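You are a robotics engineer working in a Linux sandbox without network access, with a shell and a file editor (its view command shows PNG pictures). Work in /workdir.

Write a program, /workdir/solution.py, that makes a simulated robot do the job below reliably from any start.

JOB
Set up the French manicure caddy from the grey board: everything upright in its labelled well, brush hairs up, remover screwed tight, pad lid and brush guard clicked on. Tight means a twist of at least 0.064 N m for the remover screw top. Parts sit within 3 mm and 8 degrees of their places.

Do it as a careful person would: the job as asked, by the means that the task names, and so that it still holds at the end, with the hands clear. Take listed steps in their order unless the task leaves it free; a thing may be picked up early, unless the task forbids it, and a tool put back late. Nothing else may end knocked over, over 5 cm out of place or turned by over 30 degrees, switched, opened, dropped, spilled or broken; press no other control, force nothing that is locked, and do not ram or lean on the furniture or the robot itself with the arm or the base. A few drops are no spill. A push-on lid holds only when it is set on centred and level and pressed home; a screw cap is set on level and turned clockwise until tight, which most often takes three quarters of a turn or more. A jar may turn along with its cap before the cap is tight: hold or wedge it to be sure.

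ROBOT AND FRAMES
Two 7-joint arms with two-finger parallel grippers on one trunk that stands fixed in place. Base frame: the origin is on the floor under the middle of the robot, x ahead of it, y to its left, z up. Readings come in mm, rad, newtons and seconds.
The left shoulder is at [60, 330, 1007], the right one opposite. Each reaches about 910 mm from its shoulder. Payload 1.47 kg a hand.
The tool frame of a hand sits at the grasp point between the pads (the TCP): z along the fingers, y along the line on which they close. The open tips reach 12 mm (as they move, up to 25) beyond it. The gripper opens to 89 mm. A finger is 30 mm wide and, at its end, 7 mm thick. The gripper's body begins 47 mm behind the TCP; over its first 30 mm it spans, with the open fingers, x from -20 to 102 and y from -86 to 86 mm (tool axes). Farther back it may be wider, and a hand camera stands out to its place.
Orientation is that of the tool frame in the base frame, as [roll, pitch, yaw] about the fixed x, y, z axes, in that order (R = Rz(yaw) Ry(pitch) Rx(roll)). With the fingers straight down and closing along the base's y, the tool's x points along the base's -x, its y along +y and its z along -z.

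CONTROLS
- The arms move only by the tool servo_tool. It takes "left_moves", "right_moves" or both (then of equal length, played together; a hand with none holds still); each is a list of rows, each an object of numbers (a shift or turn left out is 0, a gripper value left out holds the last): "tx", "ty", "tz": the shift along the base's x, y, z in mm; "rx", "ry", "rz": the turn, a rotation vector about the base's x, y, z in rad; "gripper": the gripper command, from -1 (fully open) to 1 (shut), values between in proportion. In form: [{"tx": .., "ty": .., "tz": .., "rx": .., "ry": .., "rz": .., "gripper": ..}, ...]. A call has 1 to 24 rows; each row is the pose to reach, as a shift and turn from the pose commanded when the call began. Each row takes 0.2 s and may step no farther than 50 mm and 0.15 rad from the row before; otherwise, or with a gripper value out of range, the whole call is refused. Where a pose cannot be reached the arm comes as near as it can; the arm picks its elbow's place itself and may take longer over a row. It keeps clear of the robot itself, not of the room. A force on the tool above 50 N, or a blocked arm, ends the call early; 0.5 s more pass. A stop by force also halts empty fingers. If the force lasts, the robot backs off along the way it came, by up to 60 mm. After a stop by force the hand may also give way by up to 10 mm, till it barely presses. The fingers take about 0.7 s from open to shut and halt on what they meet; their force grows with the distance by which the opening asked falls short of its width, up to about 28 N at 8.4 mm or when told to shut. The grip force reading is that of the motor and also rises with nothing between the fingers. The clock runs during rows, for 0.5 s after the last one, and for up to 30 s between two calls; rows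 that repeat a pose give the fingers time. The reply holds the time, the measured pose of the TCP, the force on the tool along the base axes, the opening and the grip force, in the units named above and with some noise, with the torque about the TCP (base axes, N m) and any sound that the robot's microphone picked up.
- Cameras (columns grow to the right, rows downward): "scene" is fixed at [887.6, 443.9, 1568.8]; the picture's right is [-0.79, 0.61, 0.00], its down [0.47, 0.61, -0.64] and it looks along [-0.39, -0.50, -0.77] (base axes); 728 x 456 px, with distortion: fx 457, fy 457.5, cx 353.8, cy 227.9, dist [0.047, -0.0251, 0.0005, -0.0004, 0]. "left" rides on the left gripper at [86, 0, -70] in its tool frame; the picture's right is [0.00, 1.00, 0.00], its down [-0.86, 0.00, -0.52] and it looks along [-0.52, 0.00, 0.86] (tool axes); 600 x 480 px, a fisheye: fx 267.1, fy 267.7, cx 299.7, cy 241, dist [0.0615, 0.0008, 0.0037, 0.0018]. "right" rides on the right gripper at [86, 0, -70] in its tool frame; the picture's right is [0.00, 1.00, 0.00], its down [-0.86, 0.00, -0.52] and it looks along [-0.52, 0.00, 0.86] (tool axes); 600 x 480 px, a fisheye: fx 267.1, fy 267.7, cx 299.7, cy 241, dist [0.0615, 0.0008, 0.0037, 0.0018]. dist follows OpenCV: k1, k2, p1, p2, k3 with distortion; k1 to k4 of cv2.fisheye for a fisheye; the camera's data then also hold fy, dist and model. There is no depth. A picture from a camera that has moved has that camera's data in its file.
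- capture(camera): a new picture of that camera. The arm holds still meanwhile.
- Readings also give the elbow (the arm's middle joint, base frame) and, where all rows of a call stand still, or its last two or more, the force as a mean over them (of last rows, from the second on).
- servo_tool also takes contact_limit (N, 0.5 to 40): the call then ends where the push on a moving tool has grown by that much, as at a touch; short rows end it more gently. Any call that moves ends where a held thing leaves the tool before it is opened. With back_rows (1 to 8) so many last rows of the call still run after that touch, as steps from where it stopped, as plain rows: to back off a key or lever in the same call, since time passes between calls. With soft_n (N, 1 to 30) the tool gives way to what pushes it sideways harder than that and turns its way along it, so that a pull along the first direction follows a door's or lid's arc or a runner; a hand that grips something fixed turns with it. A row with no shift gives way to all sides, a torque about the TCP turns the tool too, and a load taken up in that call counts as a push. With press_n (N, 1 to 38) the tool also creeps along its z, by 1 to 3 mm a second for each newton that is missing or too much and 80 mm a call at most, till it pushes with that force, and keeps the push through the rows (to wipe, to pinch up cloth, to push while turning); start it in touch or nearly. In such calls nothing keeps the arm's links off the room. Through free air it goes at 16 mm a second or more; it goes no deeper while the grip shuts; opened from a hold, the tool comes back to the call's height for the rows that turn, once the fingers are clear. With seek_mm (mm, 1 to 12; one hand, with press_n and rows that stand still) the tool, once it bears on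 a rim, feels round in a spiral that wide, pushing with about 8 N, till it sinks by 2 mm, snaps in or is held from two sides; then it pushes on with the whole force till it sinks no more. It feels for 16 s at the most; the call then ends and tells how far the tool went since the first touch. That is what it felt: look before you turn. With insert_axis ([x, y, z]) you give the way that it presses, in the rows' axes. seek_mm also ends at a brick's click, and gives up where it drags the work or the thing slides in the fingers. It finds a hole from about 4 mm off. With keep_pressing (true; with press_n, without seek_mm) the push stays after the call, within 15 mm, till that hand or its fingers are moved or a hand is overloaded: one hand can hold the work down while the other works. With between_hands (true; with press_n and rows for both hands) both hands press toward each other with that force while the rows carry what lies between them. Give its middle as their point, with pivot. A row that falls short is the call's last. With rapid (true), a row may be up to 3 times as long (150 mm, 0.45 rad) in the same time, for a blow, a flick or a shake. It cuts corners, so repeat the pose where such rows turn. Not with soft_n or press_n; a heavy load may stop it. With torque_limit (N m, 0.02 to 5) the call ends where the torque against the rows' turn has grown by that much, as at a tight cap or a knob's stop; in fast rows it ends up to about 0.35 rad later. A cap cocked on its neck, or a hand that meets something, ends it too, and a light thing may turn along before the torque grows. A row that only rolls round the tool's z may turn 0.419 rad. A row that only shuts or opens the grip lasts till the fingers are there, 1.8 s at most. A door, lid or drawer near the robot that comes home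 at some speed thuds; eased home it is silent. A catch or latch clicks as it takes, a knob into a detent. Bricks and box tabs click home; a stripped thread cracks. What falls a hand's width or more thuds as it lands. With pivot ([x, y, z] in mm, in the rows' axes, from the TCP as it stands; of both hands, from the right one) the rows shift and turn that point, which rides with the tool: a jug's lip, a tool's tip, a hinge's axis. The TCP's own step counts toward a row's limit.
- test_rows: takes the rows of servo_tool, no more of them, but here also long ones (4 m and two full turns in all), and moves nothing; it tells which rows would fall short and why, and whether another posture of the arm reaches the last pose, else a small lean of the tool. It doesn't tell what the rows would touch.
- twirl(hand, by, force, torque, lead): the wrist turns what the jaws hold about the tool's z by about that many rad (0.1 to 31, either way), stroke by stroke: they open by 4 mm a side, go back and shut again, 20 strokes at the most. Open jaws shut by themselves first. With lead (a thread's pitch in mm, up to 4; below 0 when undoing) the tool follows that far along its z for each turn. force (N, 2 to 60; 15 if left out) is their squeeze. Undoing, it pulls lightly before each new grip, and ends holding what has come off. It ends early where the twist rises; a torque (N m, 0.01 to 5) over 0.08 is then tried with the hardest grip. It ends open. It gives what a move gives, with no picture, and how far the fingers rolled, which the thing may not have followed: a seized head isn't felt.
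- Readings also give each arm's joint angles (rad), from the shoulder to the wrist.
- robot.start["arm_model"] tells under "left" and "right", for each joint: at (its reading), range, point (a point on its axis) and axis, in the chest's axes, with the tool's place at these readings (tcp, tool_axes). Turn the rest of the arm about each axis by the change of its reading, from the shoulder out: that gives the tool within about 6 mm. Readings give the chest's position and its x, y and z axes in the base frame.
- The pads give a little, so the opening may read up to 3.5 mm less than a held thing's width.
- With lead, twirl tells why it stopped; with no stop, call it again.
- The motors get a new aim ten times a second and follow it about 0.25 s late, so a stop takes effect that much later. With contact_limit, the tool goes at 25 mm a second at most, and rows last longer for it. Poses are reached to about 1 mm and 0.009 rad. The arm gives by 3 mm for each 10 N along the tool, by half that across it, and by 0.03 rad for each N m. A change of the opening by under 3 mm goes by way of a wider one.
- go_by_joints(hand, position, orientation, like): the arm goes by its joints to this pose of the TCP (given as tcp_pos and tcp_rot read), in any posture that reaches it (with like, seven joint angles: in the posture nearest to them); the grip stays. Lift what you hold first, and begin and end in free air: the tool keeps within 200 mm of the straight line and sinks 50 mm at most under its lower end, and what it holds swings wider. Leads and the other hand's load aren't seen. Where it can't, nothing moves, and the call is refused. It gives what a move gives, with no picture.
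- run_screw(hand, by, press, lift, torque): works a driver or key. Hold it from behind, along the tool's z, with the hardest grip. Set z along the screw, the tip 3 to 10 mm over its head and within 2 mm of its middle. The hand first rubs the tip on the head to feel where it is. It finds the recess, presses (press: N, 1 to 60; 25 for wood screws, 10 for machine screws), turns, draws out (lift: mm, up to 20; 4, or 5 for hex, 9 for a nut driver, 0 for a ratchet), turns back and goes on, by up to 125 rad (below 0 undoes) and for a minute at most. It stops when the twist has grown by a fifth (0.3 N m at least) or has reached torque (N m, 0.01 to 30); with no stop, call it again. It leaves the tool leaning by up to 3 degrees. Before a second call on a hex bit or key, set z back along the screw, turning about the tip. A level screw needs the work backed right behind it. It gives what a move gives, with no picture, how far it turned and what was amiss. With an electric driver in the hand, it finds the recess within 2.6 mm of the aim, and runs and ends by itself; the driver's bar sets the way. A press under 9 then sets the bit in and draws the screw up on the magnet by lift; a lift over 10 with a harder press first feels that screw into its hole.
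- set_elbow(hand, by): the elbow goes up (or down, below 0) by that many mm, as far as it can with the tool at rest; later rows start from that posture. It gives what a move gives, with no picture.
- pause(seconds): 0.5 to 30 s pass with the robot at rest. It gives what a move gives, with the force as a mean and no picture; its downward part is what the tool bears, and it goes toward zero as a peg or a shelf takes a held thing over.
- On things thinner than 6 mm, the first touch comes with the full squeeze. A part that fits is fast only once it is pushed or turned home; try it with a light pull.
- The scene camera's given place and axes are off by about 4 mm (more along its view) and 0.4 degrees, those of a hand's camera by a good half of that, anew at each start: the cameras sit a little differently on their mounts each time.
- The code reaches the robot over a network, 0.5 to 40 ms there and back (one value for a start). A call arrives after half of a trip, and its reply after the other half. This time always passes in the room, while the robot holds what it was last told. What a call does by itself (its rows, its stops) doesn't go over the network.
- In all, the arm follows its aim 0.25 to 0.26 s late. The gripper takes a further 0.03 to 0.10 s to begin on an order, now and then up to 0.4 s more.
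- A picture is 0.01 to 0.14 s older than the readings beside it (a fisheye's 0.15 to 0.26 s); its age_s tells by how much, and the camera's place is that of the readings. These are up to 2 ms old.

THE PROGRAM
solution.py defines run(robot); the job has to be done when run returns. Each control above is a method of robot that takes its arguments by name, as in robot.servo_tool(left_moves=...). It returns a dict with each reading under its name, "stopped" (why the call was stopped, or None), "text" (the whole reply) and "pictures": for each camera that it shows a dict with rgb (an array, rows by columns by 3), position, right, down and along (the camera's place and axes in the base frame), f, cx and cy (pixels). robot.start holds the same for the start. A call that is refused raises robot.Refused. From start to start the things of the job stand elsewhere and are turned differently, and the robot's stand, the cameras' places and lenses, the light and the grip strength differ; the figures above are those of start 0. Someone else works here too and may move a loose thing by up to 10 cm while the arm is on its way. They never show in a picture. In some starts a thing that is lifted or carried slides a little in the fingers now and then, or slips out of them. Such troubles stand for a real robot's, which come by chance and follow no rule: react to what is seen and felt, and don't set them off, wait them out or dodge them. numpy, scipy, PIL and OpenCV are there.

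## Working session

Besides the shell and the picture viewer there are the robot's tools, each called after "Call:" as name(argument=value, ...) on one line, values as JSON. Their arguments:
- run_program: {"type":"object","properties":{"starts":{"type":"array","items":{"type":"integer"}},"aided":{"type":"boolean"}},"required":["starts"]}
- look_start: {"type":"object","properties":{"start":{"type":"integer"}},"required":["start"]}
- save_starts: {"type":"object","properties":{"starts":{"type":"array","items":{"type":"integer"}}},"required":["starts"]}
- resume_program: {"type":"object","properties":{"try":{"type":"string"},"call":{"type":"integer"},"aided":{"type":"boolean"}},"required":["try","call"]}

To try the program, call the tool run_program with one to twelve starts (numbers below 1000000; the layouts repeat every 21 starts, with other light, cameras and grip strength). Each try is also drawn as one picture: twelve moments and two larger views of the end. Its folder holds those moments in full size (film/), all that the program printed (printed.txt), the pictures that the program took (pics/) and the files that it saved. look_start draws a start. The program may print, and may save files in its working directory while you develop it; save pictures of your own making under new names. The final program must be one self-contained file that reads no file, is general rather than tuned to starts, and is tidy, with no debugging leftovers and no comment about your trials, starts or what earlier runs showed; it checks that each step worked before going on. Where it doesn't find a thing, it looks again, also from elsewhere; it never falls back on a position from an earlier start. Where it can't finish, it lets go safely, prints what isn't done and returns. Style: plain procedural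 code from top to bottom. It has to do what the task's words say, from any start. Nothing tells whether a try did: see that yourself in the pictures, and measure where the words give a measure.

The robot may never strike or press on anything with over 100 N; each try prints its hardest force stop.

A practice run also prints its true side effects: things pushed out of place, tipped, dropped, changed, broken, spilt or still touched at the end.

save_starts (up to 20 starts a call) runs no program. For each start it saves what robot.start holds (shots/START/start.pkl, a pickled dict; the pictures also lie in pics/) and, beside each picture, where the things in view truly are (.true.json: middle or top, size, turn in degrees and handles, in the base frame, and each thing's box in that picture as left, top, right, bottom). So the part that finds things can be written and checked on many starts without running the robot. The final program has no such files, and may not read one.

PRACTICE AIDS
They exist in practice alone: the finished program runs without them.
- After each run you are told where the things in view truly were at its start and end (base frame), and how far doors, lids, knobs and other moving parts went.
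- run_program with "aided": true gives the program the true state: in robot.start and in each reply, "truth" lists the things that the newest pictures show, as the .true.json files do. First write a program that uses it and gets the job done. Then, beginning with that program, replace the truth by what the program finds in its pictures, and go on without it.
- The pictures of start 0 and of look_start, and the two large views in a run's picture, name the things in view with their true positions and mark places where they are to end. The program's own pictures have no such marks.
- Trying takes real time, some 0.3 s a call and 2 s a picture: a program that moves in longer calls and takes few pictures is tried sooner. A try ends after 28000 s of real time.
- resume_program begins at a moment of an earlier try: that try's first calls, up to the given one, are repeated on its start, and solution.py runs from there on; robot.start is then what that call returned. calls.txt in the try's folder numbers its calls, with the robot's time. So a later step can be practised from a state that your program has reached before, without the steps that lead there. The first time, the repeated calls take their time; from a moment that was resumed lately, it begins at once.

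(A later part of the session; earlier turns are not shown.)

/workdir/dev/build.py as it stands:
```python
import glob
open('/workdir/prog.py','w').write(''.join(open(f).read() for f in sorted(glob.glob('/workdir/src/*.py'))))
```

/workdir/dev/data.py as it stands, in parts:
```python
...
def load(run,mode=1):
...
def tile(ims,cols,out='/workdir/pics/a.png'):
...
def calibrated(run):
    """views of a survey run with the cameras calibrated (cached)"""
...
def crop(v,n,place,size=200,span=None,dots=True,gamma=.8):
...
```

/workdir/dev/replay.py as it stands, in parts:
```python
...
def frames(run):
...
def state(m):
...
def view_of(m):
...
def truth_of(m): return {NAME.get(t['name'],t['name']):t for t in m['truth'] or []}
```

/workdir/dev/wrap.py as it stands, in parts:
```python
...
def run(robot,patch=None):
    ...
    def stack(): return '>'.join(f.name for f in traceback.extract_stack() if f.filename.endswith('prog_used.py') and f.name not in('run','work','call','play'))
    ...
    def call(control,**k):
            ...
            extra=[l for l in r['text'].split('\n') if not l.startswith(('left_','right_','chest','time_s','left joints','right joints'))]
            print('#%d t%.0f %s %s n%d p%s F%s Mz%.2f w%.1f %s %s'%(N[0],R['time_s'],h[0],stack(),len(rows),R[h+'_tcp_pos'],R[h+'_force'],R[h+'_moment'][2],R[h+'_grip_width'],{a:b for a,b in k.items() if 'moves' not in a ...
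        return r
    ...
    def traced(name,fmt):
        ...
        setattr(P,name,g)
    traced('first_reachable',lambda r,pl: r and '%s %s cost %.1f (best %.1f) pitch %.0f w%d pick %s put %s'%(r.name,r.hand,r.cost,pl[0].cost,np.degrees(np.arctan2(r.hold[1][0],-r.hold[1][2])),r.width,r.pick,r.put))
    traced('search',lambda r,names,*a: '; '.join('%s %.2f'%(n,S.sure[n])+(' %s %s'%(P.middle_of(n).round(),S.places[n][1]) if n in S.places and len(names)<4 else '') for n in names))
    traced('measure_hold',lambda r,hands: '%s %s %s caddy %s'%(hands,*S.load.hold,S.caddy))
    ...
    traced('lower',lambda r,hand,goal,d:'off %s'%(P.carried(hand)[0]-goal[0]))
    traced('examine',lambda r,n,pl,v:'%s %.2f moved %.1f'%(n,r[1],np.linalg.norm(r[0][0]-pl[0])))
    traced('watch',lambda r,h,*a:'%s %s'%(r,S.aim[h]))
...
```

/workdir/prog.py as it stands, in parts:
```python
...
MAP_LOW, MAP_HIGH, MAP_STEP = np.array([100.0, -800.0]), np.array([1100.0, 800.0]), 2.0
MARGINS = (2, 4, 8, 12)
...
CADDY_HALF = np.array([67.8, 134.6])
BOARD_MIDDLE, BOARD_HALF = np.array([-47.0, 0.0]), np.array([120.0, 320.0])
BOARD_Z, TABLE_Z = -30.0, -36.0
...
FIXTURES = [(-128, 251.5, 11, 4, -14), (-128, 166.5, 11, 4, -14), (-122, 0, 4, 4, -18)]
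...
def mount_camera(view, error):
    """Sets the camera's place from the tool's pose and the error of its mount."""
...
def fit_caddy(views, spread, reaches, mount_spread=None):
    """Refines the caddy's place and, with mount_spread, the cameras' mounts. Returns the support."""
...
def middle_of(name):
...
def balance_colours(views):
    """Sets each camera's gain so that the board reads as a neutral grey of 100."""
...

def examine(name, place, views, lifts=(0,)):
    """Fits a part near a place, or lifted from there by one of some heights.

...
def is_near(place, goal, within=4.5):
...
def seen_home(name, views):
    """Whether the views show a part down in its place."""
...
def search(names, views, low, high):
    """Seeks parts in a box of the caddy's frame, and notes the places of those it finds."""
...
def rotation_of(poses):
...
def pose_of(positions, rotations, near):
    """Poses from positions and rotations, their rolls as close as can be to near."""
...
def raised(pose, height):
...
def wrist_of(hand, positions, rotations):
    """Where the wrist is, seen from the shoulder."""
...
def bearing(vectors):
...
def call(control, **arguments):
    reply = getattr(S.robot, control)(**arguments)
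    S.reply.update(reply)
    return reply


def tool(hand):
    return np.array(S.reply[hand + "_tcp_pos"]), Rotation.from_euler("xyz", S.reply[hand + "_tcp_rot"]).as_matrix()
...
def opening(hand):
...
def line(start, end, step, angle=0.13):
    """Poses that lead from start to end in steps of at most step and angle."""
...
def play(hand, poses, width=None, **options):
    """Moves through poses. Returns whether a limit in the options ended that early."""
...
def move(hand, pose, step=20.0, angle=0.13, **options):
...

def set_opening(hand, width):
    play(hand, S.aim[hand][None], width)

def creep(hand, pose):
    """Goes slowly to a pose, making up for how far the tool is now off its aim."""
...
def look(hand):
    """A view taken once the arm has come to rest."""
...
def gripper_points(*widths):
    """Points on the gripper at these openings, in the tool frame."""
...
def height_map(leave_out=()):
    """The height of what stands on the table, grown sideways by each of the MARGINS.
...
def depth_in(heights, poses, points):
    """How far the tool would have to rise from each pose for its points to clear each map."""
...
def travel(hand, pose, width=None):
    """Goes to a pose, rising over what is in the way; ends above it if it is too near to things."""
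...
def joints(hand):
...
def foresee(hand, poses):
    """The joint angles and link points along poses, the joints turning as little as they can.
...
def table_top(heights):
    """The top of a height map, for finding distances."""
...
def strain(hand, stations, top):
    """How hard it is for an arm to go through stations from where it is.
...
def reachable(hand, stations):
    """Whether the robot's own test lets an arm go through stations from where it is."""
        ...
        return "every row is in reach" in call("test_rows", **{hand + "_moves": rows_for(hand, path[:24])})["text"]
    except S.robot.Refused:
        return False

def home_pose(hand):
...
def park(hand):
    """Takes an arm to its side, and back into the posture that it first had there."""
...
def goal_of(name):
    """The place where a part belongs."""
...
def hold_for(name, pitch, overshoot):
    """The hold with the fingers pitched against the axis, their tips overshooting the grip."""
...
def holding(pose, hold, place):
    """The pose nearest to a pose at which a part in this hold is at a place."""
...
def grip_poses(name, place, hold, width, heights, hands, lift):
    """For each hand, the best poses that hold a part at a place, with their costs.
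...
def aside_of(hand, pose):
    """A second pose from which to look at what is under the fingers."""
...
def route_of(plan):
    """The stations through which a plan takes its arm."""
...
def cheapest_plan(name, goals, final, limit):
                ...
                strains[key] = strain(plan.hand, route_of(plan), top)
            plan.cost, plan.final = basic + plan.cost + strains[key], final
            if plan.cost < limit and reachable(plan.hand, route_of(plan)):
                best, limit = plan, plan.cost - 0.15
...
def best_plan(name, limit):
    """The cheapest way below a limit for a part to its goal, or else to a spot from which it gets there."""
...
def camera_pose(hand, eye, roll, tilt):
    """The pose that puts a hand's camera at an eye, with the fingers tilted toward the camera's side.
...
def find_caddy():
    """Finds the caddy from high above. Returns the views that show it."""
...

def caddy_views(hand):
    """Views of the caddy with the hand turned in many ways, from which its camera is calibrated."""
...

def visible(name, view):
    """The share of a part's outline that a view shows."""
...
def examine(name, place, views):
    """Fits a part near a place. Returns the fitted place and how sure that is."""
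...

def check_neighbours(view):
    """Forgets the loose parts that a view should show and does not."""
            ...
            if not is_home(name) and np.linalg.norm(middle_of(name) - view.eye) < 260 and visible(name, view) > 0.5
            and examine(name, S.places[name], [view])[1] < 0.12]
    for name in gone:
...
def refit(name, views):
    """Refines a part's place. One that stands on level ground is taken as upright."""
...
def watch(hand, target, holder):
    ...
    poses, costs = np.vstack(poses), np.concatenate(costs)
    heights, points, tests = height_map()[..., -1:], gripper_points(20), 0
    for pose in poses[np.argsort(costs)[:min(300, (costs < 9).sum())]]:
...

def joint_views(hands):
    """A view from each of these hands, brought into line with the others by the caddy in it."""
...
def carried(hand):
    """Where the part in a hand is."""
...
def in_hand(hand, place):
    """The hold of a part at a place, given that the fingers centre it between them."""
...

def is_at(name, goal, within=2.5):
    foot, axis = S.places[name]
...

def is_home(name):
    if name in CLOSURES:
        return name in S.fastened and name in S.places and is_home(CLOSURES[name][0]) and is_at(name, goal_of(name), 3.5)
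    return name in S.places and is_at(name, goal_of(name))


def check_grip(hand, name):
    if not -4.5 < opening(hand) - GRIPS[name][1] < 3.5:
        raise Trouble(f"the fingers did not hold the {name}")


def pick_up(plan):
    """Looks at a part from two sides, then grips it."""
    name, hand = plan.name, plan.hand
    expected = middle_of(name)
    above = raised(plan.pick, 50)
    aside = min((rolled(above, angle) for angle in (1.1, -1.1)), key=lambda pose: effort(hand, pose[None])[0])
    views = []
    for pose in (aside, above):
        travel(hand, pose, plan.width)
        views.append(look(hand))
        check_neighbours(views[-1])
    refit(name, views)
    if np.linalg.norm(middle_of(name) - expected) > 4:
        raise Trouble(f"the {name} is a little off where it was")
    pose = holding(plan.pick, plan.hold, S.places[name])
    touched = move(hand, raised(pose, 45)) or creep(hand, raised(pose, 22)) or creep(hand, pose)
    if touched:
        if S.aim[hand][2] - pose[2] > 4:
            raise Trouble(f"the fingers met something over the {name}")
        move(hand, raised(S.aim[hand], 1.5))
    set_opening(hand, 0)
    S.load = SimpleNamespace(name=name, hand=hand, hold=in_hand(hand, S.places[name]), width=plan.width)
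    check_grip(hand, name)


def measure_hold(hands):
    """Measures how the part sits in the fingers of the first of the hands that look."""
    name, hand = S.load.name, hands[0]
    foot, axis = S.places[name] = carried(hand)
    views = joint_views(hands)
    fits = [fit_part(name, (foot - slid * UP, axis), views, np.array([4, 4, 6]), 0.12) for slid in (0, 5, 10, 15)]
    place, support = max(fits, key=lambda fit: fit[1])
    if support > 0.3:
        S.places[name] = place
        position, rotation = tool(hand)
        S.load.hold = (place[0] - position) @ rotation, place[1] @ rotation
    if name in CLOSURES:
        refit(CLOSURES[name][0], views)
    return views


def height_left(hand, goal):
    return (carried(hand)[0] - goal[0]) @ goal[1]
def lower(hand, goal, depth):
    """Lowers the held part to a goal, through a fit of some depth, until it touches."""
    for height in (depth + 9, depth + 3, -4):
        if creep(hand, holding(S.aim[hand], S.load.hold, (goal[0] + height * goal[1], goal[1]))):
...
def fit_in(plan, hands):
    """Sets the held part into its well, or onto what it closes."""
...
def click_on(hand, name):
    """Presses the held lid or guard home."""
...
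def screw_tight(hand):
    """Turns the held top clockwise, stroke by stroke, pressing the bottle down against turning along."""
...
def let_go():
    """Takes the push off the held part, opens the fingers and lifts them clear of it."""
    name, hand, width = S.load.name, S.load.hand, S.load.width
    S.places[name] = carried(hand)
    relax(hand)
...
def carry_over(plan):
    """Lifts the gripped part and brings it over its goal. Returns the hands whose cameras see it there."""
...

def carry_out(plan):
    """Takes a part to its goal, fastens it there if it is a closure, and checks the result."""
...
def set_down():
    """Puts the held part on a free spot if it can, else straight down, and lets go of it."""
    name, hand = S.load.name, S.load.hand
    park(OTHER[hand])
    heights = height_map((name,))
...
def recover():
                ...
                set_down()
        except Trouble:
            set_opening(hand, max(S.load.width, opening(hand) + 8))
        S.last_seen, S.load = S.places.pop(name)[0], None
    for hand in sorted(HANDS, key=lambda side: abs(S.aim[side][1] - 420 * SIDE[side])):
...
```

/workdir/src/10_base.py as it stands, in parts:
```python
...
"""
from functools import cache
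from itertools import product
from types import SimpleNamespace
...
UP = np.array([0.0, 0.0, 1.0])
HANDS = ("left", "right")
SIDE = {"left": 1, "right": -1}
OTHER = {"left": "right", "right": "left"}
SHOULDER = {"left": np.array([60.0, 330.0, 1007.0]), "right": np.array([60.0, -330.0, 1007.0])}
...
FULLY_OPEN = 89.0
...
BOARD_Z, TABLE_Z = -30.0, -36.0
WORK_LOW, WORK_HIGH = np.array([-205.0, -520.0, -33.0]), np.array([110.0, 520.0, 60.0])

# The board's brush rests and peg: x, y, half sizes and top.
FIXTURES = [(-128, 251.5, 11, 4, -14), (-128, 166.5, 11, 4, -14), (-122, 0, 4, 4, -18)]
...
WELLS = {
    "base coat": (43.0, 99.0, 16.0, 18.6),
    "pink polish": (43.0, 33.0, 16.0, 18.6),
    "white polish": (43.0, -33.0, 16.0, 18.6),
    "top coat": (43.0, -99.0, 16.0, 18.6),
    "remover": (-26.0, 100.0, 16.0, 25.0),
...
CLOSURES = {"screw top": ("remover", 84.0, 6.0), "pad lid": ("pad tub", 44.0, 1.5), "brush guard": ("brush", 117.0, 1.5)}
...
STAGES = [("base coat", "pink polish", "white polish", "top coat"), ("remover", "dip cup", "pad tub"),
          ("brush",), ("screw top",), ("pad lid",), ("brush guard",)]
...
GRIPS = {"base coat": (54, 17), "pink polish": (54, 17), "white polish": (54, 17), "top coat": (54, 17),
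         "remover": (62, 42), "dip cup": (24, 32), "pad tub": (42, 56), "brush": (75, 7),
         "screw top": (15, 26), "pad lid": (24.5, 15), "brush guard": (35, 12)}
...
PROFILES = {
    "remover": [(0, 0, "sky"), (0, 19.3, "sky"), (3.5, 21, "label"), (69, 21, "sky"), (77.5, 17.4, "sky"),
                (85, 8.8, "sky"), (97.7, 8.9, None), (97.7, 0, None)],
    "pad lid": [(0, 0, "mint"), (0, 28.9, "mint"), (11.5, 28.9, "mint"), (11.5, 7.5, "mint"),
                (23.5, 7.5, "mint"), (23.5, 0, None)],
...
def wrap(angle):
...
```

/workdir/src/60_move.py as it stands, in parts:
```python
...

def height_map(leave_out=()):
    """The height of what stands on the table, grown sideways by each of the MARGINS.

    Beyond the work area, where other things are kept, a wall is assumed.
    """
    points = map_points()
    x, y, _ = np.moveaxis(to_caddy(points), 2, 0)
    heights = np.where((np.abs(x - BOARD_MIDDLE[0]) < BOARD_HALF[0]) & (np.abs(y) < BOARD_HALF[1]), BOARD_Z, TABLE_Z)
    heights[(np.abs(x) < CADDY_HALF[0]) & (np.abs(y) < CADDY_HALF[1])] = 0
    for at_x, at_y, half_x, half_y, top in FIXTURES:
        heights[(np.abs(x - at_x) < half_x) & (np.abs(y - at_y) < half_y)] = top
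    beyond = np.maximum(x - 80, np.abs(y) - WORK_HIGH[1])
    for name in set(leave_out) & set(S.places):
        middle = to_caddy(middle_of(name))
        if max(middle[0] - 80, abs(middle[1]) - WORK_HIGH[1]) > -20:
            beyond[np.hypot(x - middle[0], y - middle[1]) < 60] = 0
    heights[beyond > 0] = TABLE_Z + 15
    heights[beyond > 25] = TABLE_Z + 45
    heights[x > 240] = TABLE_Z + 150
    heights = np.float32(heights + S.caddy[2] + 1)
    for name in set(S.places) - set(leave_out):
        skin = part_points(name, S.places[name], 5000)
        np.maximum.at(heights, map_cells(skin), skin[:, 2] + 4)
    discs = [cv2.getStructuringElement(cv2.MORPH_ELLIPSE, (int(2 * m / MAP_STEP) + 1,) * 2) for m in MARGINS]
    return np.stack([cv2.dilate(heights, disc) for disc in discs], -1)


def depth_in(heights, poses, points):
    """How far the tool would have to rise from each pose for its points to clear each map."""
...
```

```bash
cd /workdir && cat > dev/ed.py <<'E'
def edit(p,*pairs):
    s=open(p).read()
    for a,b in pairs:
        assert s.count(a)==1,(p,a,s.count(a)); s=s.replace(a,b)
    open(p,'w').write(s)
def between(p,a,b):
    s=open(p).read(); i=s.index(a); return s[i:s.index(b,i)] if b else s[i:]
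E
PYTHONPATH=dev python3 - <<'E'
from ed import *
p='src/60_move.py'
edit(p,('''    reply = getattr(S.robot, control)(**arguments)
    S.reply.update(reply)
''','''    try:
        reply = getattr(S.robot, control)(**arguments)
    except S.robot.Refused as refusal:
        raise Trouble(f"{control} was refused: {refusal}") from refusal
    S.reply.update(reply)
'''),('''    except S.robot.Refused:
        return False''','''    except Trouble:
        return False'''))
edit('src/70_plan.py',('''            plan.cost, plan.final = basic + plan.cost + strains[key], final
''','''            plan.cost, plan.final, plan.sink = basic + plan.cost + strains[key], final, 3.5 * (overshoot < 1)
'''))
p='src/80_look.py'
edit(p,(between(p,'def caddy_views','def visible'),'''def views_from(hand, eyes):
    """Views from eyes (a point in the caddy's frame, a roll and a tilt), as far as the arm gets there."""
    views, top = [], table_top(height_map())
    for eye, roll, tilt in eyes:
        pose = camera_pose(hand, from_caddy(eye), roll, tilt)
        if np.isfinite(strain(hand, [pose], top)):
            travel(hand, pose, FULLY_OPEN)
            views.append(look(hand))
    return views


def caddy_views(hand):
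    """Views of the caddy with the hand turned in many ways, from which its camera is calibrated."""
    away = bearing(S.caddy - np.r_[SHOULDER[hand], 0])
    around = [(190 * UP + 86 * heading(roll), roll, 0.0) for roll in away + np.array([-1.5, 0, 1.5]) * SIDE[hand]]
    return views_from(hand, [((-70, 0, 234), away / 2, 0.545), ((-150, 0, 214), away, 0.95)] + around)


def side_views(hand, eyes):
    views = views_from(hand, [((x, y * SIDE[hand], 224), 0.0, tilt) for x, y, tilt in eyes])
    park(hand)
    return views


def first_survey():
    """Finds the caddy, calibrates the cameras on it and finds the parts."""
    views, sides = find_caddy(), []
    park("left")
    for hand in HANDS[::-1]:
        views += caddy_views(hand)
        sides += side_views(hand, FIRST_EYES)
    views += sides
    if fit_caddy(views, np.array([5, 5, 5, 0.05]), (8, 6, 3, 2, 2), np.array([0.5, 0.5, 0.5, 1, 1, 1])) < 0.5:
        raise Trouble("the caddy could not be measured")
    for view in views:
        mount_camera(view, S.mount[view.hand])
    balance_colours(views[2:])
    search(list(PROFILES), sides, WORK_LOW, WORK_HIGH)


def seek(names, near):
    """Looks for lost parts, first on the side where they were last seen, then everywhere and from elsewhere."""
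    x, y, _ = to_caddy(near)
    hands, views = HANDS[::1 if y > 0 else -1], []
    wider = WORK_LOW - [0, 90, 0], WORK_HIGH + [max(20, x), 90, 40]
    for (eyes, box), hand in product(((FIRST_EYES, (WORK_LOW, WORK_HIGH)), (SECOND_EYES, wider)), hands):
        names = [name for name in names if name not in S.places or S.sure[name] < 0.5]
        if names:
            views += side_views(hand, eyes)
            search(names, views, *box)


def inspect_caddy():
    """Looks the caddy over, and forgets the parts that it does not show in their places."""
    views = [view for hand in HANDS for view in side_views(hand, CADDY_EYES)]
    closed = [CLOSURES[name][0] for name in CLOSURES if is_home(name)]
    for name in [name for name in PROFILES if is_home(name) and name not in closed]:
        if not seen_home(name, views):
            print(f"the {name} is no longer in its place")
            S.last_seen = S.places.pop(name)[0]


'''),
(between(p,'def examine','def check_neigh'),''),
('[view])[1] < 0.12]','[view])[1] < 0.38]'),
(between(p,'    heights, points, tests = ','def joint_views'),'''    heights, points = height_map()[..., -1:], gripper_points(20)
    top = table_top(heights)
    for pose in poses[np.argsort(costs)[:min(300, (costs < 9).sum())]]:
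        apart = body.query(pose[:3] + points[::5] @ rotation_of(pose).T, distance_upper_bound=45)[0].min() > 40
        route = [raised(pose, 50), pose]
        if (apart and depth_in(heights, pose[None], points)[0, 0] < -15
                and strain(hand, route, top) < 1.5 and reachable(hand, route)):
            travel(hand, pose, 20)
            move(hand, pose)
            return True
    return False


'''))
edit('src/10_base.py',('''# The board's brush rests''','''# Where the left camera looks from, the right one opposite: x, y and tilt.
FIRST_EYES = [(20, 150, 0.15), (20, 290, 0.15), (20, 430, 0.15),
              (-150, 400, 0.545), (-150, 260, 0.545), (-150, 120, 0.545)]
SECOND_EYES = [(90, 40, 0.3), (90, 210, 0.3), (90, 370, 0.3), (-40, 520, 0.4),
               (-70, 340, 0.4), (-70, 190, 0.4), (-200, 40, 0.545), (-50, 20, 0.545)]
CADDY_EYES = [(-120, 90, 0.545), (70, 170, 0.3)]

# The board's brush rests'''))

p='src/90_job.py'
edit(p,(between(p,'def is_at','def check_grip'),'''def is_home(name):
    if name in CLOSURES and not (name in S.fastened and is_home(CLOSURES[name][0])):
        return False
    return name in S.places and is_near(S.places[name], goal_of(name))


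def is_seated(name):
    """Whether a closure rests on what it closes, fastened or not."""
    return name in CLOSURES and is_near(S.places[name], goal_of(name), CLOSURES[name][2] + 2)


def lose(name, why):
    S.last_seen = S.places.pop(name)[0]
    raise Trouble(f"the {name} {why}")


'''),
(between(p,'def pick_up','def height_left'),'''def pick_up(plan):
    """Looks at a part from two sides, then grips it."""
    name, hand = plan.name, plan.hand
    expected, above, views = middle_of(name), raised(plan.pick, 50), []
    for pose in (aside_of(hand, above), above):
        travel(hand, pose, plan.width)
        views.append(look(hand))
        check_neighbours(views[-1])
    if examine(name, S.places[name], views)[1] < 0.55:
        lose(name, "is not where it was")
    refit(name, views)
    if np.linalg.norm(middle_of(name) - expected) > 4:
        raise Trouble(f"the {name} is a little off where it was")
    pose = holding(plan.pick, plan.hold, S.places[name])
    if move(hand, raised(pose, 45)) or creep(hand, raised(pose, 22)) or creep(hand, raised(pose, -plan.sink)):
        if S.aim[hand][2] - pose[2] > 4:
            lose(name, "was not free to be gripped")
        move(hand, raised(S.aim[hand], 1.2))
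    set_opening(hand, 0)
    S.fastened.discard(name)
    S.load = SimpleNamespace(name=name, hand=hand, hold=in_hand(hand, S.places[name]), width=plan.width,
                             pick=S.aim[hand])
    check_grip(hand, name)


def measure_hold(hands):
    """Measures how the part sits in the fingers of the first of the hands that look; it may have slid."""
    name, hand = S.load.name, hands[0]
    S.places[name] = carried(hand)
    views = joint_views(hands)
    place, merit = examine(name, S.places[name], views, (0, -5, -10, -15, 5, 10))
    if merit > 0.45:
        S.places[name] = place
        position, rotation = tool(hand)
        S.load.hold = (place[0] - position) @ rotation, place[1] @ rotation
    if name in CLOSURES:
        refit(CLOSURES[name][0], views)


'''),
('(depth + 9, depth + 3, -4)','(depth + 9, depth + 3, -4, -12)'),
(between(p,'def carry_out',None),'''def check_result(plan, hands):
    """Looks whether the part that was let go stands where it was put."""
    name = plan.name
    play(plan.hand, S.aim[plan.hand][None])
    views = joint_views(hands)
    S.places[name] = goal_of(name) if plan.final else plan.goal
    if plan.final and name == "brush guard":
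        refit("brush", views)
    if not (seen_home(name, views) if plan.final else examine(name, plan.goal, views)[1] > 0.58):
        lose(name, "is not where it was put")
    refit(name, views)


def carry_out(plan):
    """Takes a part to its goal, fastens it there if it is a closure, and checks the result."""
    name, hand, hands = plan.name, plan.hand, [plan.hand]
    pick_up(plan)
    S.snapped = False
    if not plan.final:
        hands = carry_over(plan)
        measure_hold(hands)
        lower(hand, plan.goal, 0)
        S.relayed.add(name)
    elif not (name == "screw top" and is_seated(name)):
        hands = carry_over(plan)
        fit_in(plan, hands)
    if plan.final and name in CLOSURES:
        if name == "screw top":
            park(OTHER[hand])
            hands = [hand]
            screw_tight(hand)
        else:
            click_on(hand, name)
        S.fastened.add(name)
    let_go()
    check_result(plan, hands)
    for side in (OTHER[hand], hand):
        park(side)


def free_hand():
    """Puts the held part back where it was picked up, or else straight down, and lets go of it."""
    name, hand = S.load.name, S.load.hand
    S.places[name] = carried(hand)
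    if is_gripped(hand, name) and not (name == "screw top" and is_seated(name)):
        with suppress(Trouble):
            park(OTHER[hand])
            travel(hand, raised(S.load.pick, 25))
        with suppress(Trouble):
            move(hand, raised(S.aim[hand], S.caddy[2] + TABLE_Z - carried(hand)[0][2] - 12), 4, contact_limit=4)
    with suppress(Trouble):
        let_go()
    S.last_seen, S.load = S.places.pop(name)[0], None


def recover():
    """After a step that failed, frees the hand that was at work and takes both arms out of the way."""
    if S.load:
        free_hand()
    for hand in sorted(HANDS, key=lambda side: np.linalg.norm(S.aim[side] - home_pose(side)) > 5):
        park(hand)


# ---------------------------------------------------------------- the job

def next_plan():
    """The next thing to do: the easiest of the first stage that has something that can be done."""
    for stage in STAGES:
        best = None
        for name in stage:
            ready = name in S.places and (name in WELLS or is_home(CLOSURES[name][0]))
            if ready and not is_home(name) and S.tries[name] < 6 and (best is None or best.cost > 1.5):
                best = best_plan(name, best.cost if best else 25) or best
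        if best:
            return best
    return None


def work():
    """Sets up part after part, seeking those that get lost, until a last look finds nothing more to do."""
    searches, inspected = dict.fromkeys(PROFILES, 0), False
    for _ in range(80):
        try:
            lost = [name for name in PROFILES if name not in S.places and searches[name] < 2]
            if lost:
                seek(lost, S.last_seen)
                searches.update({name: 0 if name in S.places else searches[name] + 1 for name in lost})
            plan = next_plan()
            if plan:
                print(f"{plan.name}: {plan.hand} hand, {'to its place' if plan.final else 'to a free spot'}")
                S.tries[plan.name] += 1
                inspected = False
                carry_out(plan)
            elif inspected:
                return
            else:
                inspect_caddy()
                inspected = True
        except Trouble as trouble:
            print(trouble)
            recover()


def run(robot):
    S.robot, S.reply, S.caddy, S.load, S.snapped = robot, dict(robot.start), None, None, False
    S.chest = np.array(robot.start["chest position"])
    S.model = {hand: {key: np.array(value) for key, value in robot.start["arm_model"][hand].items()} for hand in HANDS}
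    S.mount = {hand: np.zeros(6) for hand in HANDS}
    S.places, S.sure, S.gain, S.aim, S.posture, S.fastened, S.relayed = {}, {}, {}, {}, {}, set(), set()
    S.tries, S.last_seen = dict.fromkeys(PROFILES, 0), np.zeros(3)
    for hand in HANDS:
        roll = bearing(wrist_of(hand, *tool(hand))) + SIDE[hand] * joints(hand)[6]
        S.aim[hand] = pose_of(*tool(hand), roll)
    try:
        for hand in HANDS:
            park(hand)
        first_survey()
        work()
    except Trouble as trouble:
        print(trouble)
    with suppress(Trouble):
        recover()
    left = [name for name in PROFILES if not is_home(name)]
    print("Not done: " + ", ".join(left) if left else "The caddy is set up.")
'''),
('''def check_grip(hand, name):
    if not -4.5 < opening(hand) - GRIPS[name][1] < 3.5:
''','''def is_gripped(hand, name):
    return -4.5 < opening(hand) - GRIPS[name][1] < 3.5


def check_grip(hand, name):
    if not is_gripped(hand, name):
'''),
('''    name, hand, width = S.load.name, S.load.hand, S.load.width
''','''    name, hand = S.load.name, S.load.hand
'''),('''    set_opening(hand, width)
    S.load = None''','''    set_opening(hand, max(S.load.width, opening(hand) + 8))
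    S.load = None'''))
edit('src/10_base.py',('from functools import cache\n','from contextlib import suppress\nfrom functools import cache\n'))
E
python3 dev/build.py; python3 -m pyflakes prog.py 2>&1 | head; sed -n '/^def let_go/,/^def carry_over/p' prog.py
```

```text
python3.13: No module named pyflakes
def let_go():
    """Takes the push off the held part, opens the fingers and lifts them clear of it."""
    name, hand = S.load.name, S.load.hand
    S.places[name] = carried(hand)
    relax(hand)
    set_opening(hand, max(S.load.width, opening(hand) + 8))
    S.load = None
    move(hand, raised(S.aim[hand], 20), 7)
    move(hand, raised(S.aim[hand], 35))


def carry_over(plan):
```

```bash
cd /workdir && PYTHONPATH=dev python3 - <<'E'
from ed import *
edit('src/90_job.py',('key=lambda side: np.linalg.norm(S.aim[side] - home_pose(side)) > 5','key=lambda side: abs(S.aim[side][1] - home_pose(side)[1])'))
edit('dev/wrap.py',(between('dev/wrap.py',"    traced('first_reachable'","    traced('search'"),
"""    traced('next_plan',lambda r: r and '%s %s cost %.1f pitch %.0f w%d pick %s put %s cpu %.0f'%(r.name,r.hand,r.cost,np.degrees(np.arctan2(r.hold[1][0],-r.hold[1][2])),r.width,r.pick,r.put,time.process_time()))
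    traced('seen_home',lambda r,n,v:'%s %s'%(n,r))
"""),
("lambda r,n,pl,v:'%s %.2f moved %.1f'%(n,r[1],np.linalg.norm(r[0][0]-pl[0]))","lambda r,n,pl,v,l=0:'%s %.2f moved %s tilt %.1f'%(n,r[1],(r[0][0]-pl[0]).round(1),np.degrees(np.arccos(min(1,r[0][1]@pl[1]))))"),
("R[h+'_joint angles'] if 'park' in stack() or 'reach' in r['text'] else ''","'q',np.round(R[h+'_joint angles'],2)"))
E
cat >> dev/data.py <<'E'
def offline_arm():
    st=pickle.load(open('/workdir/shots/0/start.pkl','rb'))
    S.chest=np.array(st['chest position']); S.model={h:{k:np.array(v) for k,v in st['arm_model'][h].items()} for h in HANDS}
    S.reply={h+'_joint angles':[0.1,-0.72,-0.31,2.44,-0.21,1.40,0.2] for h in HANDS}; S.aim={h:home_pose(h) for h in HANDS}
    for h in HANDS: S.reply[h+'_joint angles']=foresee(h,np.tile(S.aim[h],(4,1)))[0][-1] if foresee(h,np.tile(S.aim[h],(4,1)))[0] else S.reply[h+'_joint angles']
    prog.reachable=lambda *a:True
E
cat > dev/t9.py <<'E'
from replay import *
import time
offline_arm()
def show(p,t):
    n=p.name; st=route_of(p); poses=np.vstack([line(a,b,40) for a,b in zip([S.aim[p.hand]]+st[:-2],st[:-1])]); tr,li=foresee(p.hand,poses)
    print('%-12s %.1fs %s cost %.1f final %d pitch %.0f os %.1f w%d'%(n,t,p.hand,p.cost,p.final,np.degrees(np.arcsin(p.hold[1][0])),finger_reach(GRIPS[n][1])-(p.hold[0]+GRIPS[n][0]*p.hold[1])[2],p.width),p.pick[:2].round(),p.pick[3:],p.put[:2].round(),p.put[3:],'q',tr[-1],'wz %.0f'%li[-1][-2,2],flush=True)
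if __name__=='__main__':
  for run in sys.argv[1:]:
    m=[m for m in frames(run) if 'pick_up' in m['where']][0]; state(m); S.load=None
    print('---',run[-2:],S.caddy[:2])
    for k in range(20):
        t=time.time(); p=next_plan()
        if not p: break
        if p.cost>.9 or time.time()-t>3: show(p,time.time()-t)
        S.places[p.name]=p.goal; S.tries[p.name]+=1
        if not p.final: S.relayed.add(p.name)
        else: S.fastened.add(p.name)
    print('left',[n for n in PROFILES if not is_home(n)])
E
OMP_NUM_THREADS=1 timeout 570 python3 dev/t9.py runs/013_start*
```

```text
--- 42 [ 646.96 -100.12]
top coat     0.6s right cost 0.9 final 1 pitch 36 os 10.0 w35 [601. 243.] [0.87 0.4  0.49] [ 682. -202.] [0.35 0.59 0.21] q [-0.11  0.48  0.3   2.1  -0.11 -0.03 -0.13] wz 1002
brush        4.3s left cost 6.2 final 1 pitch 70 os 5.0 w17 [516.  90.] [-1.54  0.17  0.37] [ 604. -119.] [-0.35  1.15 -0.42] q [ 0.68  0.64  0.1   1.81 -2.42  0.64  2.62] wz 1001
left []
--- 43 [547.05  99.85]
brush        2.9s left cost 2.7 final 1 pitch 60 os 5.0 w25 [420. 287.] [-1.57 -0.    0.53] [506.  83.] [-0.52  0.91 -0.52] q [-0.37  0.67  0.96  2.67  0.25 -1.05 -0.62] wz 927
left []
--- 45 [546.92 -50.05]
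brush        2.8s right cost 2.8 final 1 pitch 60 os 5.0 w25 [419. 137.] [-1.57  0.    0.53] [510. -88.] [0.87 0.67 0.8 ] q [ 0.33  0.13  0.05  2.47  2.34  0.59 -2.7 ] wz 1040
left []
--- 46 [697.1   99.91]
brush        2.5s left cost 2.7 final 1 pitch 60 os 5.0 w25 [570. 287.] [-1.57 -0.    0.53] [654.  78.] [-0.17  1.03 -0.18] q [ 0.44  0.47 -0.02  1.95 -2.54  0.37  2.7 ] wz 1040
screw top    0.8s right cost 3.0 final 0 pitch 0 os 10.0 w44 [ 720. -208.] [ 0.17 -0.   -0.02] [ 567. -130.] [0.35 0.   0.  ] q [ 0.71  0.51 -0.36  1.92  0.25  0.76 -0.14] wz 1043
pad lid      0.4s right cost 1.5 final 1 pitch 0 os 10.0 w33 [ 651. -287.] [ 0.  0. -0.] [673.   7.] [0.7 0.  0. ] q [ 0.63  1.   -0.28  0.85  0.25  1.32 -0.29] wz 1111
left []
--- 48 [596.96  -0.17]
white polish 5.3s left cost 0.3 final 1 pitch 12 os 10.0 w35 [568. 400.] [0.17 0.21 0.04] [637. -32.] [-0.52  0.18 -0.1 ] q [ 0.78  0.71 -0.29  1.46  0.25  0.79 -0.1 ] wz 1074
pink polish  1.6s left cost 2.7 final 1 pitch 60 os 5.0 w35 [544. 403.] [ 1.64  0.03 -0.51] [623.  30.] [0.17 1.03 0.18] q [ 1.62  1.05 -1.23  2.03 -0.87 -0.04  2.04] wz 997
brush        3.0s left cost 4.1 final 1 pitch 80 os 5.0 w17 [466. 194.] [-1.55  0.17  0.18] [552. -25.] [ 0.   1.4 -0. ] q [ 0.63  0.55  0.28  2.16 -2.18  1.23  2.68] wz 960
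left []
--- 49 [647.1   99.82]
white polish 5.2s left cost 0.4 final 1 pitch 0 os 10.0 w35 [648. 306.] [-0.    0.01  0.  ] [690.  67.] [-0.35  0.    0.  ] q [ 0.6   0.92 -0.37  1.06  0.31  1.22 -0.09] wz 1096
top coat     7.7s left cost 0.3 final 1 pitch 12 os 10.0 w35 [589. 503.] [0.35 0.21 0.08] [687.   2.] [-0.52  0.18 -0.1 ] q [ 0.73  0.83 -0.38  1.28  0.37  0.89 -0.24] wz 1075
pink polish  1.1s left cost 2.3 final 1 pitch 60 os 5.0 w35 [548. 490.] [ 2.23  0.3  -0.39] [673. 130.] [0.17 1.03 0.18] q [ 0.85  0.79 -0.26  1.93  1.13 -0.65 -0.36] wz 906
brush        2.2s left cost 2.6 final 1 pitch 60 os 5.0 w25 [520. 287.] [-1.57  0.    0.54] [604.  78.] [-0.17  1.03 -0.18] q [ 0.37  0.35  0.11  2.15 -2.5   0.47  2.67] wz 1040
left []
--- 50 [497.06  99.91]
remover      2.6s right cost 4.6 final 1 pitch 80 os 5.0 w60 [ 540. -318.] [-1.52  0.17  0.2 ] [453. 200.] [-0.   1.4 -0. ] q [ 0.84  0.86  0.52  1.74 -1.98  1.52  2.43] wz 945
brush        2.9s left cost 3.3 final 1 pitch 70 os 5.0 w25 [366. 290.] [-1.54  0.17  0.36] [453.  72.] [0.17 1.2  0.21] q [ 0.07  0.31  0.92  2.54 -1.91  1.29  2.65] wz 1002
left []
--- 51 [547.03  49.8 ]
top coat     4.5s right cost 0.0 final 1 pitch 0 os 10.0 w35 [441. 118.] [0.87 0.03 0.02] [590. -49.] [0.52 0.   0.  ] q [ 0.2   0.58  0.36  1.62 -0.23  0.98  0.11] wz 1096
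white polish 4.4s left cost 13.4 final 0 pitch 80 os 0.5 w35 [600. 447.] [ 0.83  0.15 -0.36] [409. 104.] [0.7  1.07 0.9 ] q [ 0.92  0.55  0.25  2.24 -1.31  1.62  2.83] wz 938
brush        2.5s left cost 2.8 final 1 pitch 60 os 5.0 w25 [420. 237.] [-1.57  0.    0.53] [505.  31.] [-0.35  0.98 -0.36] q [ 0.19  0.2   0.45  2.39 -2.57  0.55  2.7 ] wz 1040
left []
```

```bash
cd /workdir && cat > dev/t17.py <<'E'
from t9 import *
m=[m for m in frames('runs/013_start51') if 'pick_up' in m['where']][0]; state(m); S.load=None
for n in S.places: print(n,to_caddy(middle_of(n)).round(),S.places[n][1])
n='white polish'
for o in STAGES[0]+STAGES[1]:
    if o!=n and o in STAGES[0]: S.places[o]=goal_of(o)
H=height_map((n,))
for pitch in (36,48,60,70,80,90):
  for os_ in (10,5,2.5):
    hold=hold_for(n,np.radians(pitch),os_)
    pk=grip_poses(n,S.places[n],hold,35,H,HANDS,70); pt=grip_poses(n,goal_of(n),hold,35,H,HANDS,50)
    print(pitch,os_,{h:[round(float(c),1) for c,_ in v[:2]] for h,v in pk.items()},{h:[round(float(c),1) for c,_ in v[:4]] for h,v in pt.items()})
E
OMP_NUM_THREADS=1 python3 dev/t17.py; OMP_NUM_THREADS=1 python3 - <<'E'
import sys; sys.path.insert(0,'/workdir/dev')
from replay import *
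M=frames('runs/013_start51'); ims=[]
for m in M:
    if 'pick_up' in m['where'] and m['n']>415:
        state(m); v=view_of(m); ims.append(crop(v,'white polish',S.places['white polish'],500,140)); print(m['n'],truth_of(m).get('white polish'))
tile(ims[:3],3)
E
```

```text
remover [-136. -113.   18.] [ 0.   -0.01  1.  ]
pad lid [-131. -303.  -19.] [-0.  0.  1.]
pad tub [   9. -194.   -5.] [-0.  0.  1.]
pink polish [  7. 396.  -2.] [-0.   -0.01  1.  ]
top coat [-106.   69.    4.] [-0.03 -0.02  1.  ]
base coat [ 29. 273.   4.] [-0.   -0.01  1.  ]
white polish [ 43. 374. -22.] [ 0.65  0.76 -0.  ]
brush [-127.  195.  -15.] [-0. -1. -0.]
screw top [ -85. -182.  -22.] [0.   0.03 1.  ]
dip cup [-180.  162.  -21.] [-0.26 -0.01  0.97]
brush guard [-37. 181.  -7.] [-0.    0.01  1.  ]
36 10 {'left': [], 'right': []} {'left': [0.0, 0.1, 0.1, 0.2], 'right': [0.0, 0.1, 0.1, 0.1]}
36 5 {'left': [], 'right': []} {'left': [0.0, 0.0, 0.0, 0.1], 'right': [0.0, 0.0, 0.0, 0.1]}
36 2.5 {'left': [], 'right': []} {'left': [0.0, 0.0, 0.0, 0.1], 'right': [0.0, 0.0, 0.0, 0.1]}
48 10 {'left': [], 'right': []} {'left': [0.1, 0.2, 0.3, 0.5], 'right': [0.1, 0.2, 0.2, 0.4]}
48 5 {'left': [], 'right': []} {'left': [0.1, 0.2, 0.5, 0.6], 'right': [0.1, 0.2, 0.2, 0.4]}
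48 2.5 {'left': [], 'right': []} {'left': [0.0, 0.1, 0.2, 0.3], 'right': [0.0, 0.1, 0.2, 0.2]}
60 10 {'left': [], 'right': []} {'left': [0.1, 0.3, 1.5], 'right': [0.1, 0.3, 1.5]}
60 5 {'left': [], 'right': []} {'left': [0.1, 0.3, 1.5], 'right': [0.1, 0.3, 1.2]}
60 2.5 {'left': [], 'right': []} {'left': [0.0, 0.2, 0.3], 'right': [0.0, 0.2, 0.3]}
70 10 {'left': [], 'right': []} {'left': [0.1, 1.2], 'right': [0.3, 1.6]}
70 5 {'left': [], 'right': []} {'left': [0.1, 0.3], 'right': [0.3, 0.7]}
70 2.5 {'left': [], 'right': []} {'left': [0.1, 0.3], 'right': [0.3, 0.7]}
80 10 {'left': [], 'right': []} {'left': [], 'right': []}
80 5 {'left': [], 'right': []} {'left': [], 'right': []}
80 2.5 {'left': [], 'right': []} {'left': [], 'right': []}
90 10 {'left': [], 'right': []} {'left': [], 'right': []}
90 5 {'left': [3.4], 'right': []} {'left': [], 'right': []}
90 2.5 {'left': [1.6], 'right': []} {'left': [], 'right': []}
430 {'name': 'new white polish', 'centre': [591.0, 424.0, 774.0], 'size': [29.0, 29.0, 69.0], 'yaw': 139.0, 'tilt': 90, 'foot_top_z': [757.0, 791.0]}
433 {'name': 'new white polish', 'centre': [591.0, 424.0, 774.0], 'size': [29.0, 29.0, 69.0], 'yaw': 139.0, 'tilt': 90, 'foot_top_z': [757.0, 791.0]}
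```

View /workdir/pics/a.png

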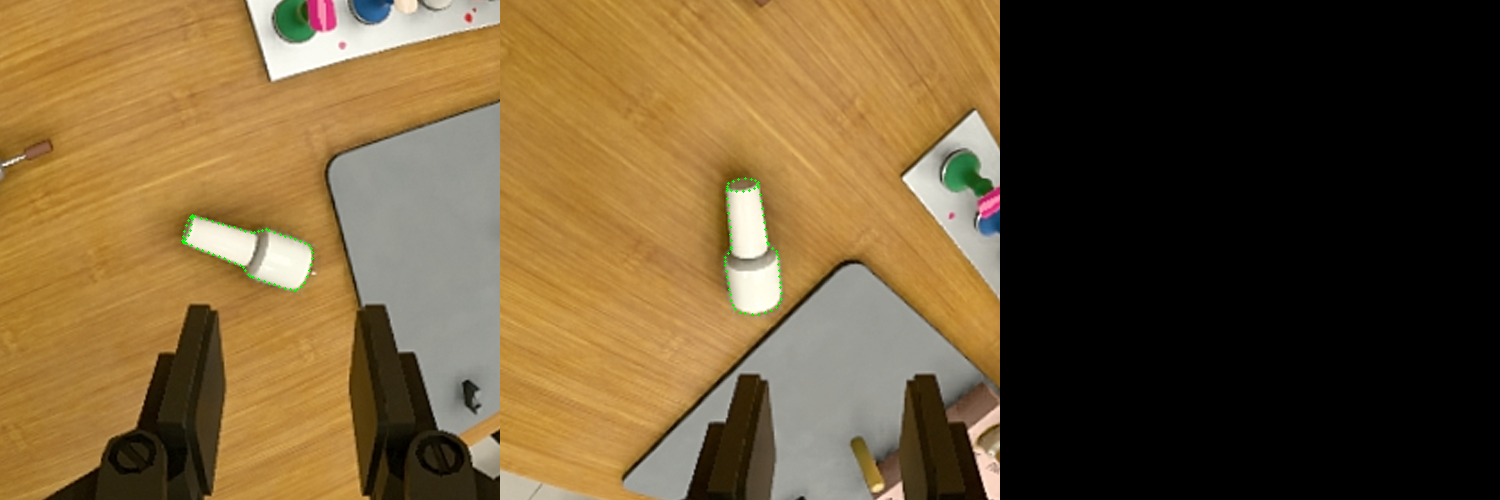

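```bash
cd /workdir && PYTHONPATH=dev python3 - <<'E'
from ed import *
p='src/60_move.py'
edit(p,(between(p,'def height_map','def depth_in'),'''def height_map(leave_out=()):
    """The height of what stands on the table, grown sideways by each of the MARGINS.

    Beyond the work area, where other things are kept, a wall is assumed. With the smallest
    margin it gives way around the parts that are left out.
    """
    points = map_points()
    x, y, _ = np.moveaxis(to_caddy(points), 2, 0)
    heights = np.where((np.abs(x - BOARD_MIDDLE[0]) < BOARD_HALF[0]) & (np.abs(y) < BOARD_HALF[1]), BOARD_Z, TABLE_Z)
    heights[(np.abs(x) < CADDY_HALF[0]) & (np.abs(y) < CADDY_HALF[1])] = 0
    for at_x, at_y, half_x, half_y, top in FIXTURES:
        heights[(np.abs(x - at_x) < half_x) & (np.abs(y - at_y) < half_y)] = top
    heights = np.float32(heights + S.caddy[2] + 1)
    for name in set(S.places) - set(leave_out):
        skin = part_points(name, S.places[name], 5000)
        np.maximum.at(heights, map_cells(skin), skin[:, 2] + 4)
    beyond = np.maximum(x - 80, np.abs(y) - WORK_HIGH[1])
    wall = np.float32(np.select([x > 240, beyond > 25, beyond > 0], [150, 45, 15], 0) + S.caddy[2] + TABLE_Z)
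    layers = [np.maximum(heights, wall) for _ in MARGINS]
    for name in set(leave_out) & set(S.places):
        around = np.linalg.norm((points - middle_of(name))[..., :2], axis=-1) < 70
        layers[0][around] = heights[around]
    discs = [cv2.getStructuringElement(cv2.MORPH_ELLIPSE, (int(2 * m / MAP_STEP) + 1,) * 2) for m in MARGINS]
    return np.stack([cv2.dilate(layer, disc) for layer, disc in zip(layers, discs)], -1)


'''))
E
OMP_NUM_THREADS=1 python3 dev/t9.py runs/013_start51; cat > solution.py <<'E'
import sys; sys.path.insert(0,'/workdir/dev')
from wrap import run
E
python3 dev/build.py
```

```text
--- 51 [547.03  49.8 ]
top coat     5.7s right cost 0.0 final 1 pitch 0 os 10.0 w35 [441. 118.] [0.87 0.03 0.02] [590. -49.] [0.52 0.   0.  ] q [ 0.2   0.58  0.36  1.62 -0.23  0.98  0.11] wz 1096
white polish 5.7s left cost 9.3 final 0 pitch 80 os 10.0 w35 [605. 440.] [ 0.86 -0.11 -0.13] [ 453. -195.] [0.35 1.31 0.48] q [ 1.48  1.07 -0.28  1.32 -1.19  1.36  2.33] wz 917
brush        2.6s left cost 2.8 final 1 pitch 60 os 5.0 w25 [420. 237.] [-1.57  0.    0.53] [505.  31.] [-0.35  0.98 -0.36] q [ 0.19  0.2   0.45  2.39 -2.57  0.55  2.7 ] wz 1040
left []
```

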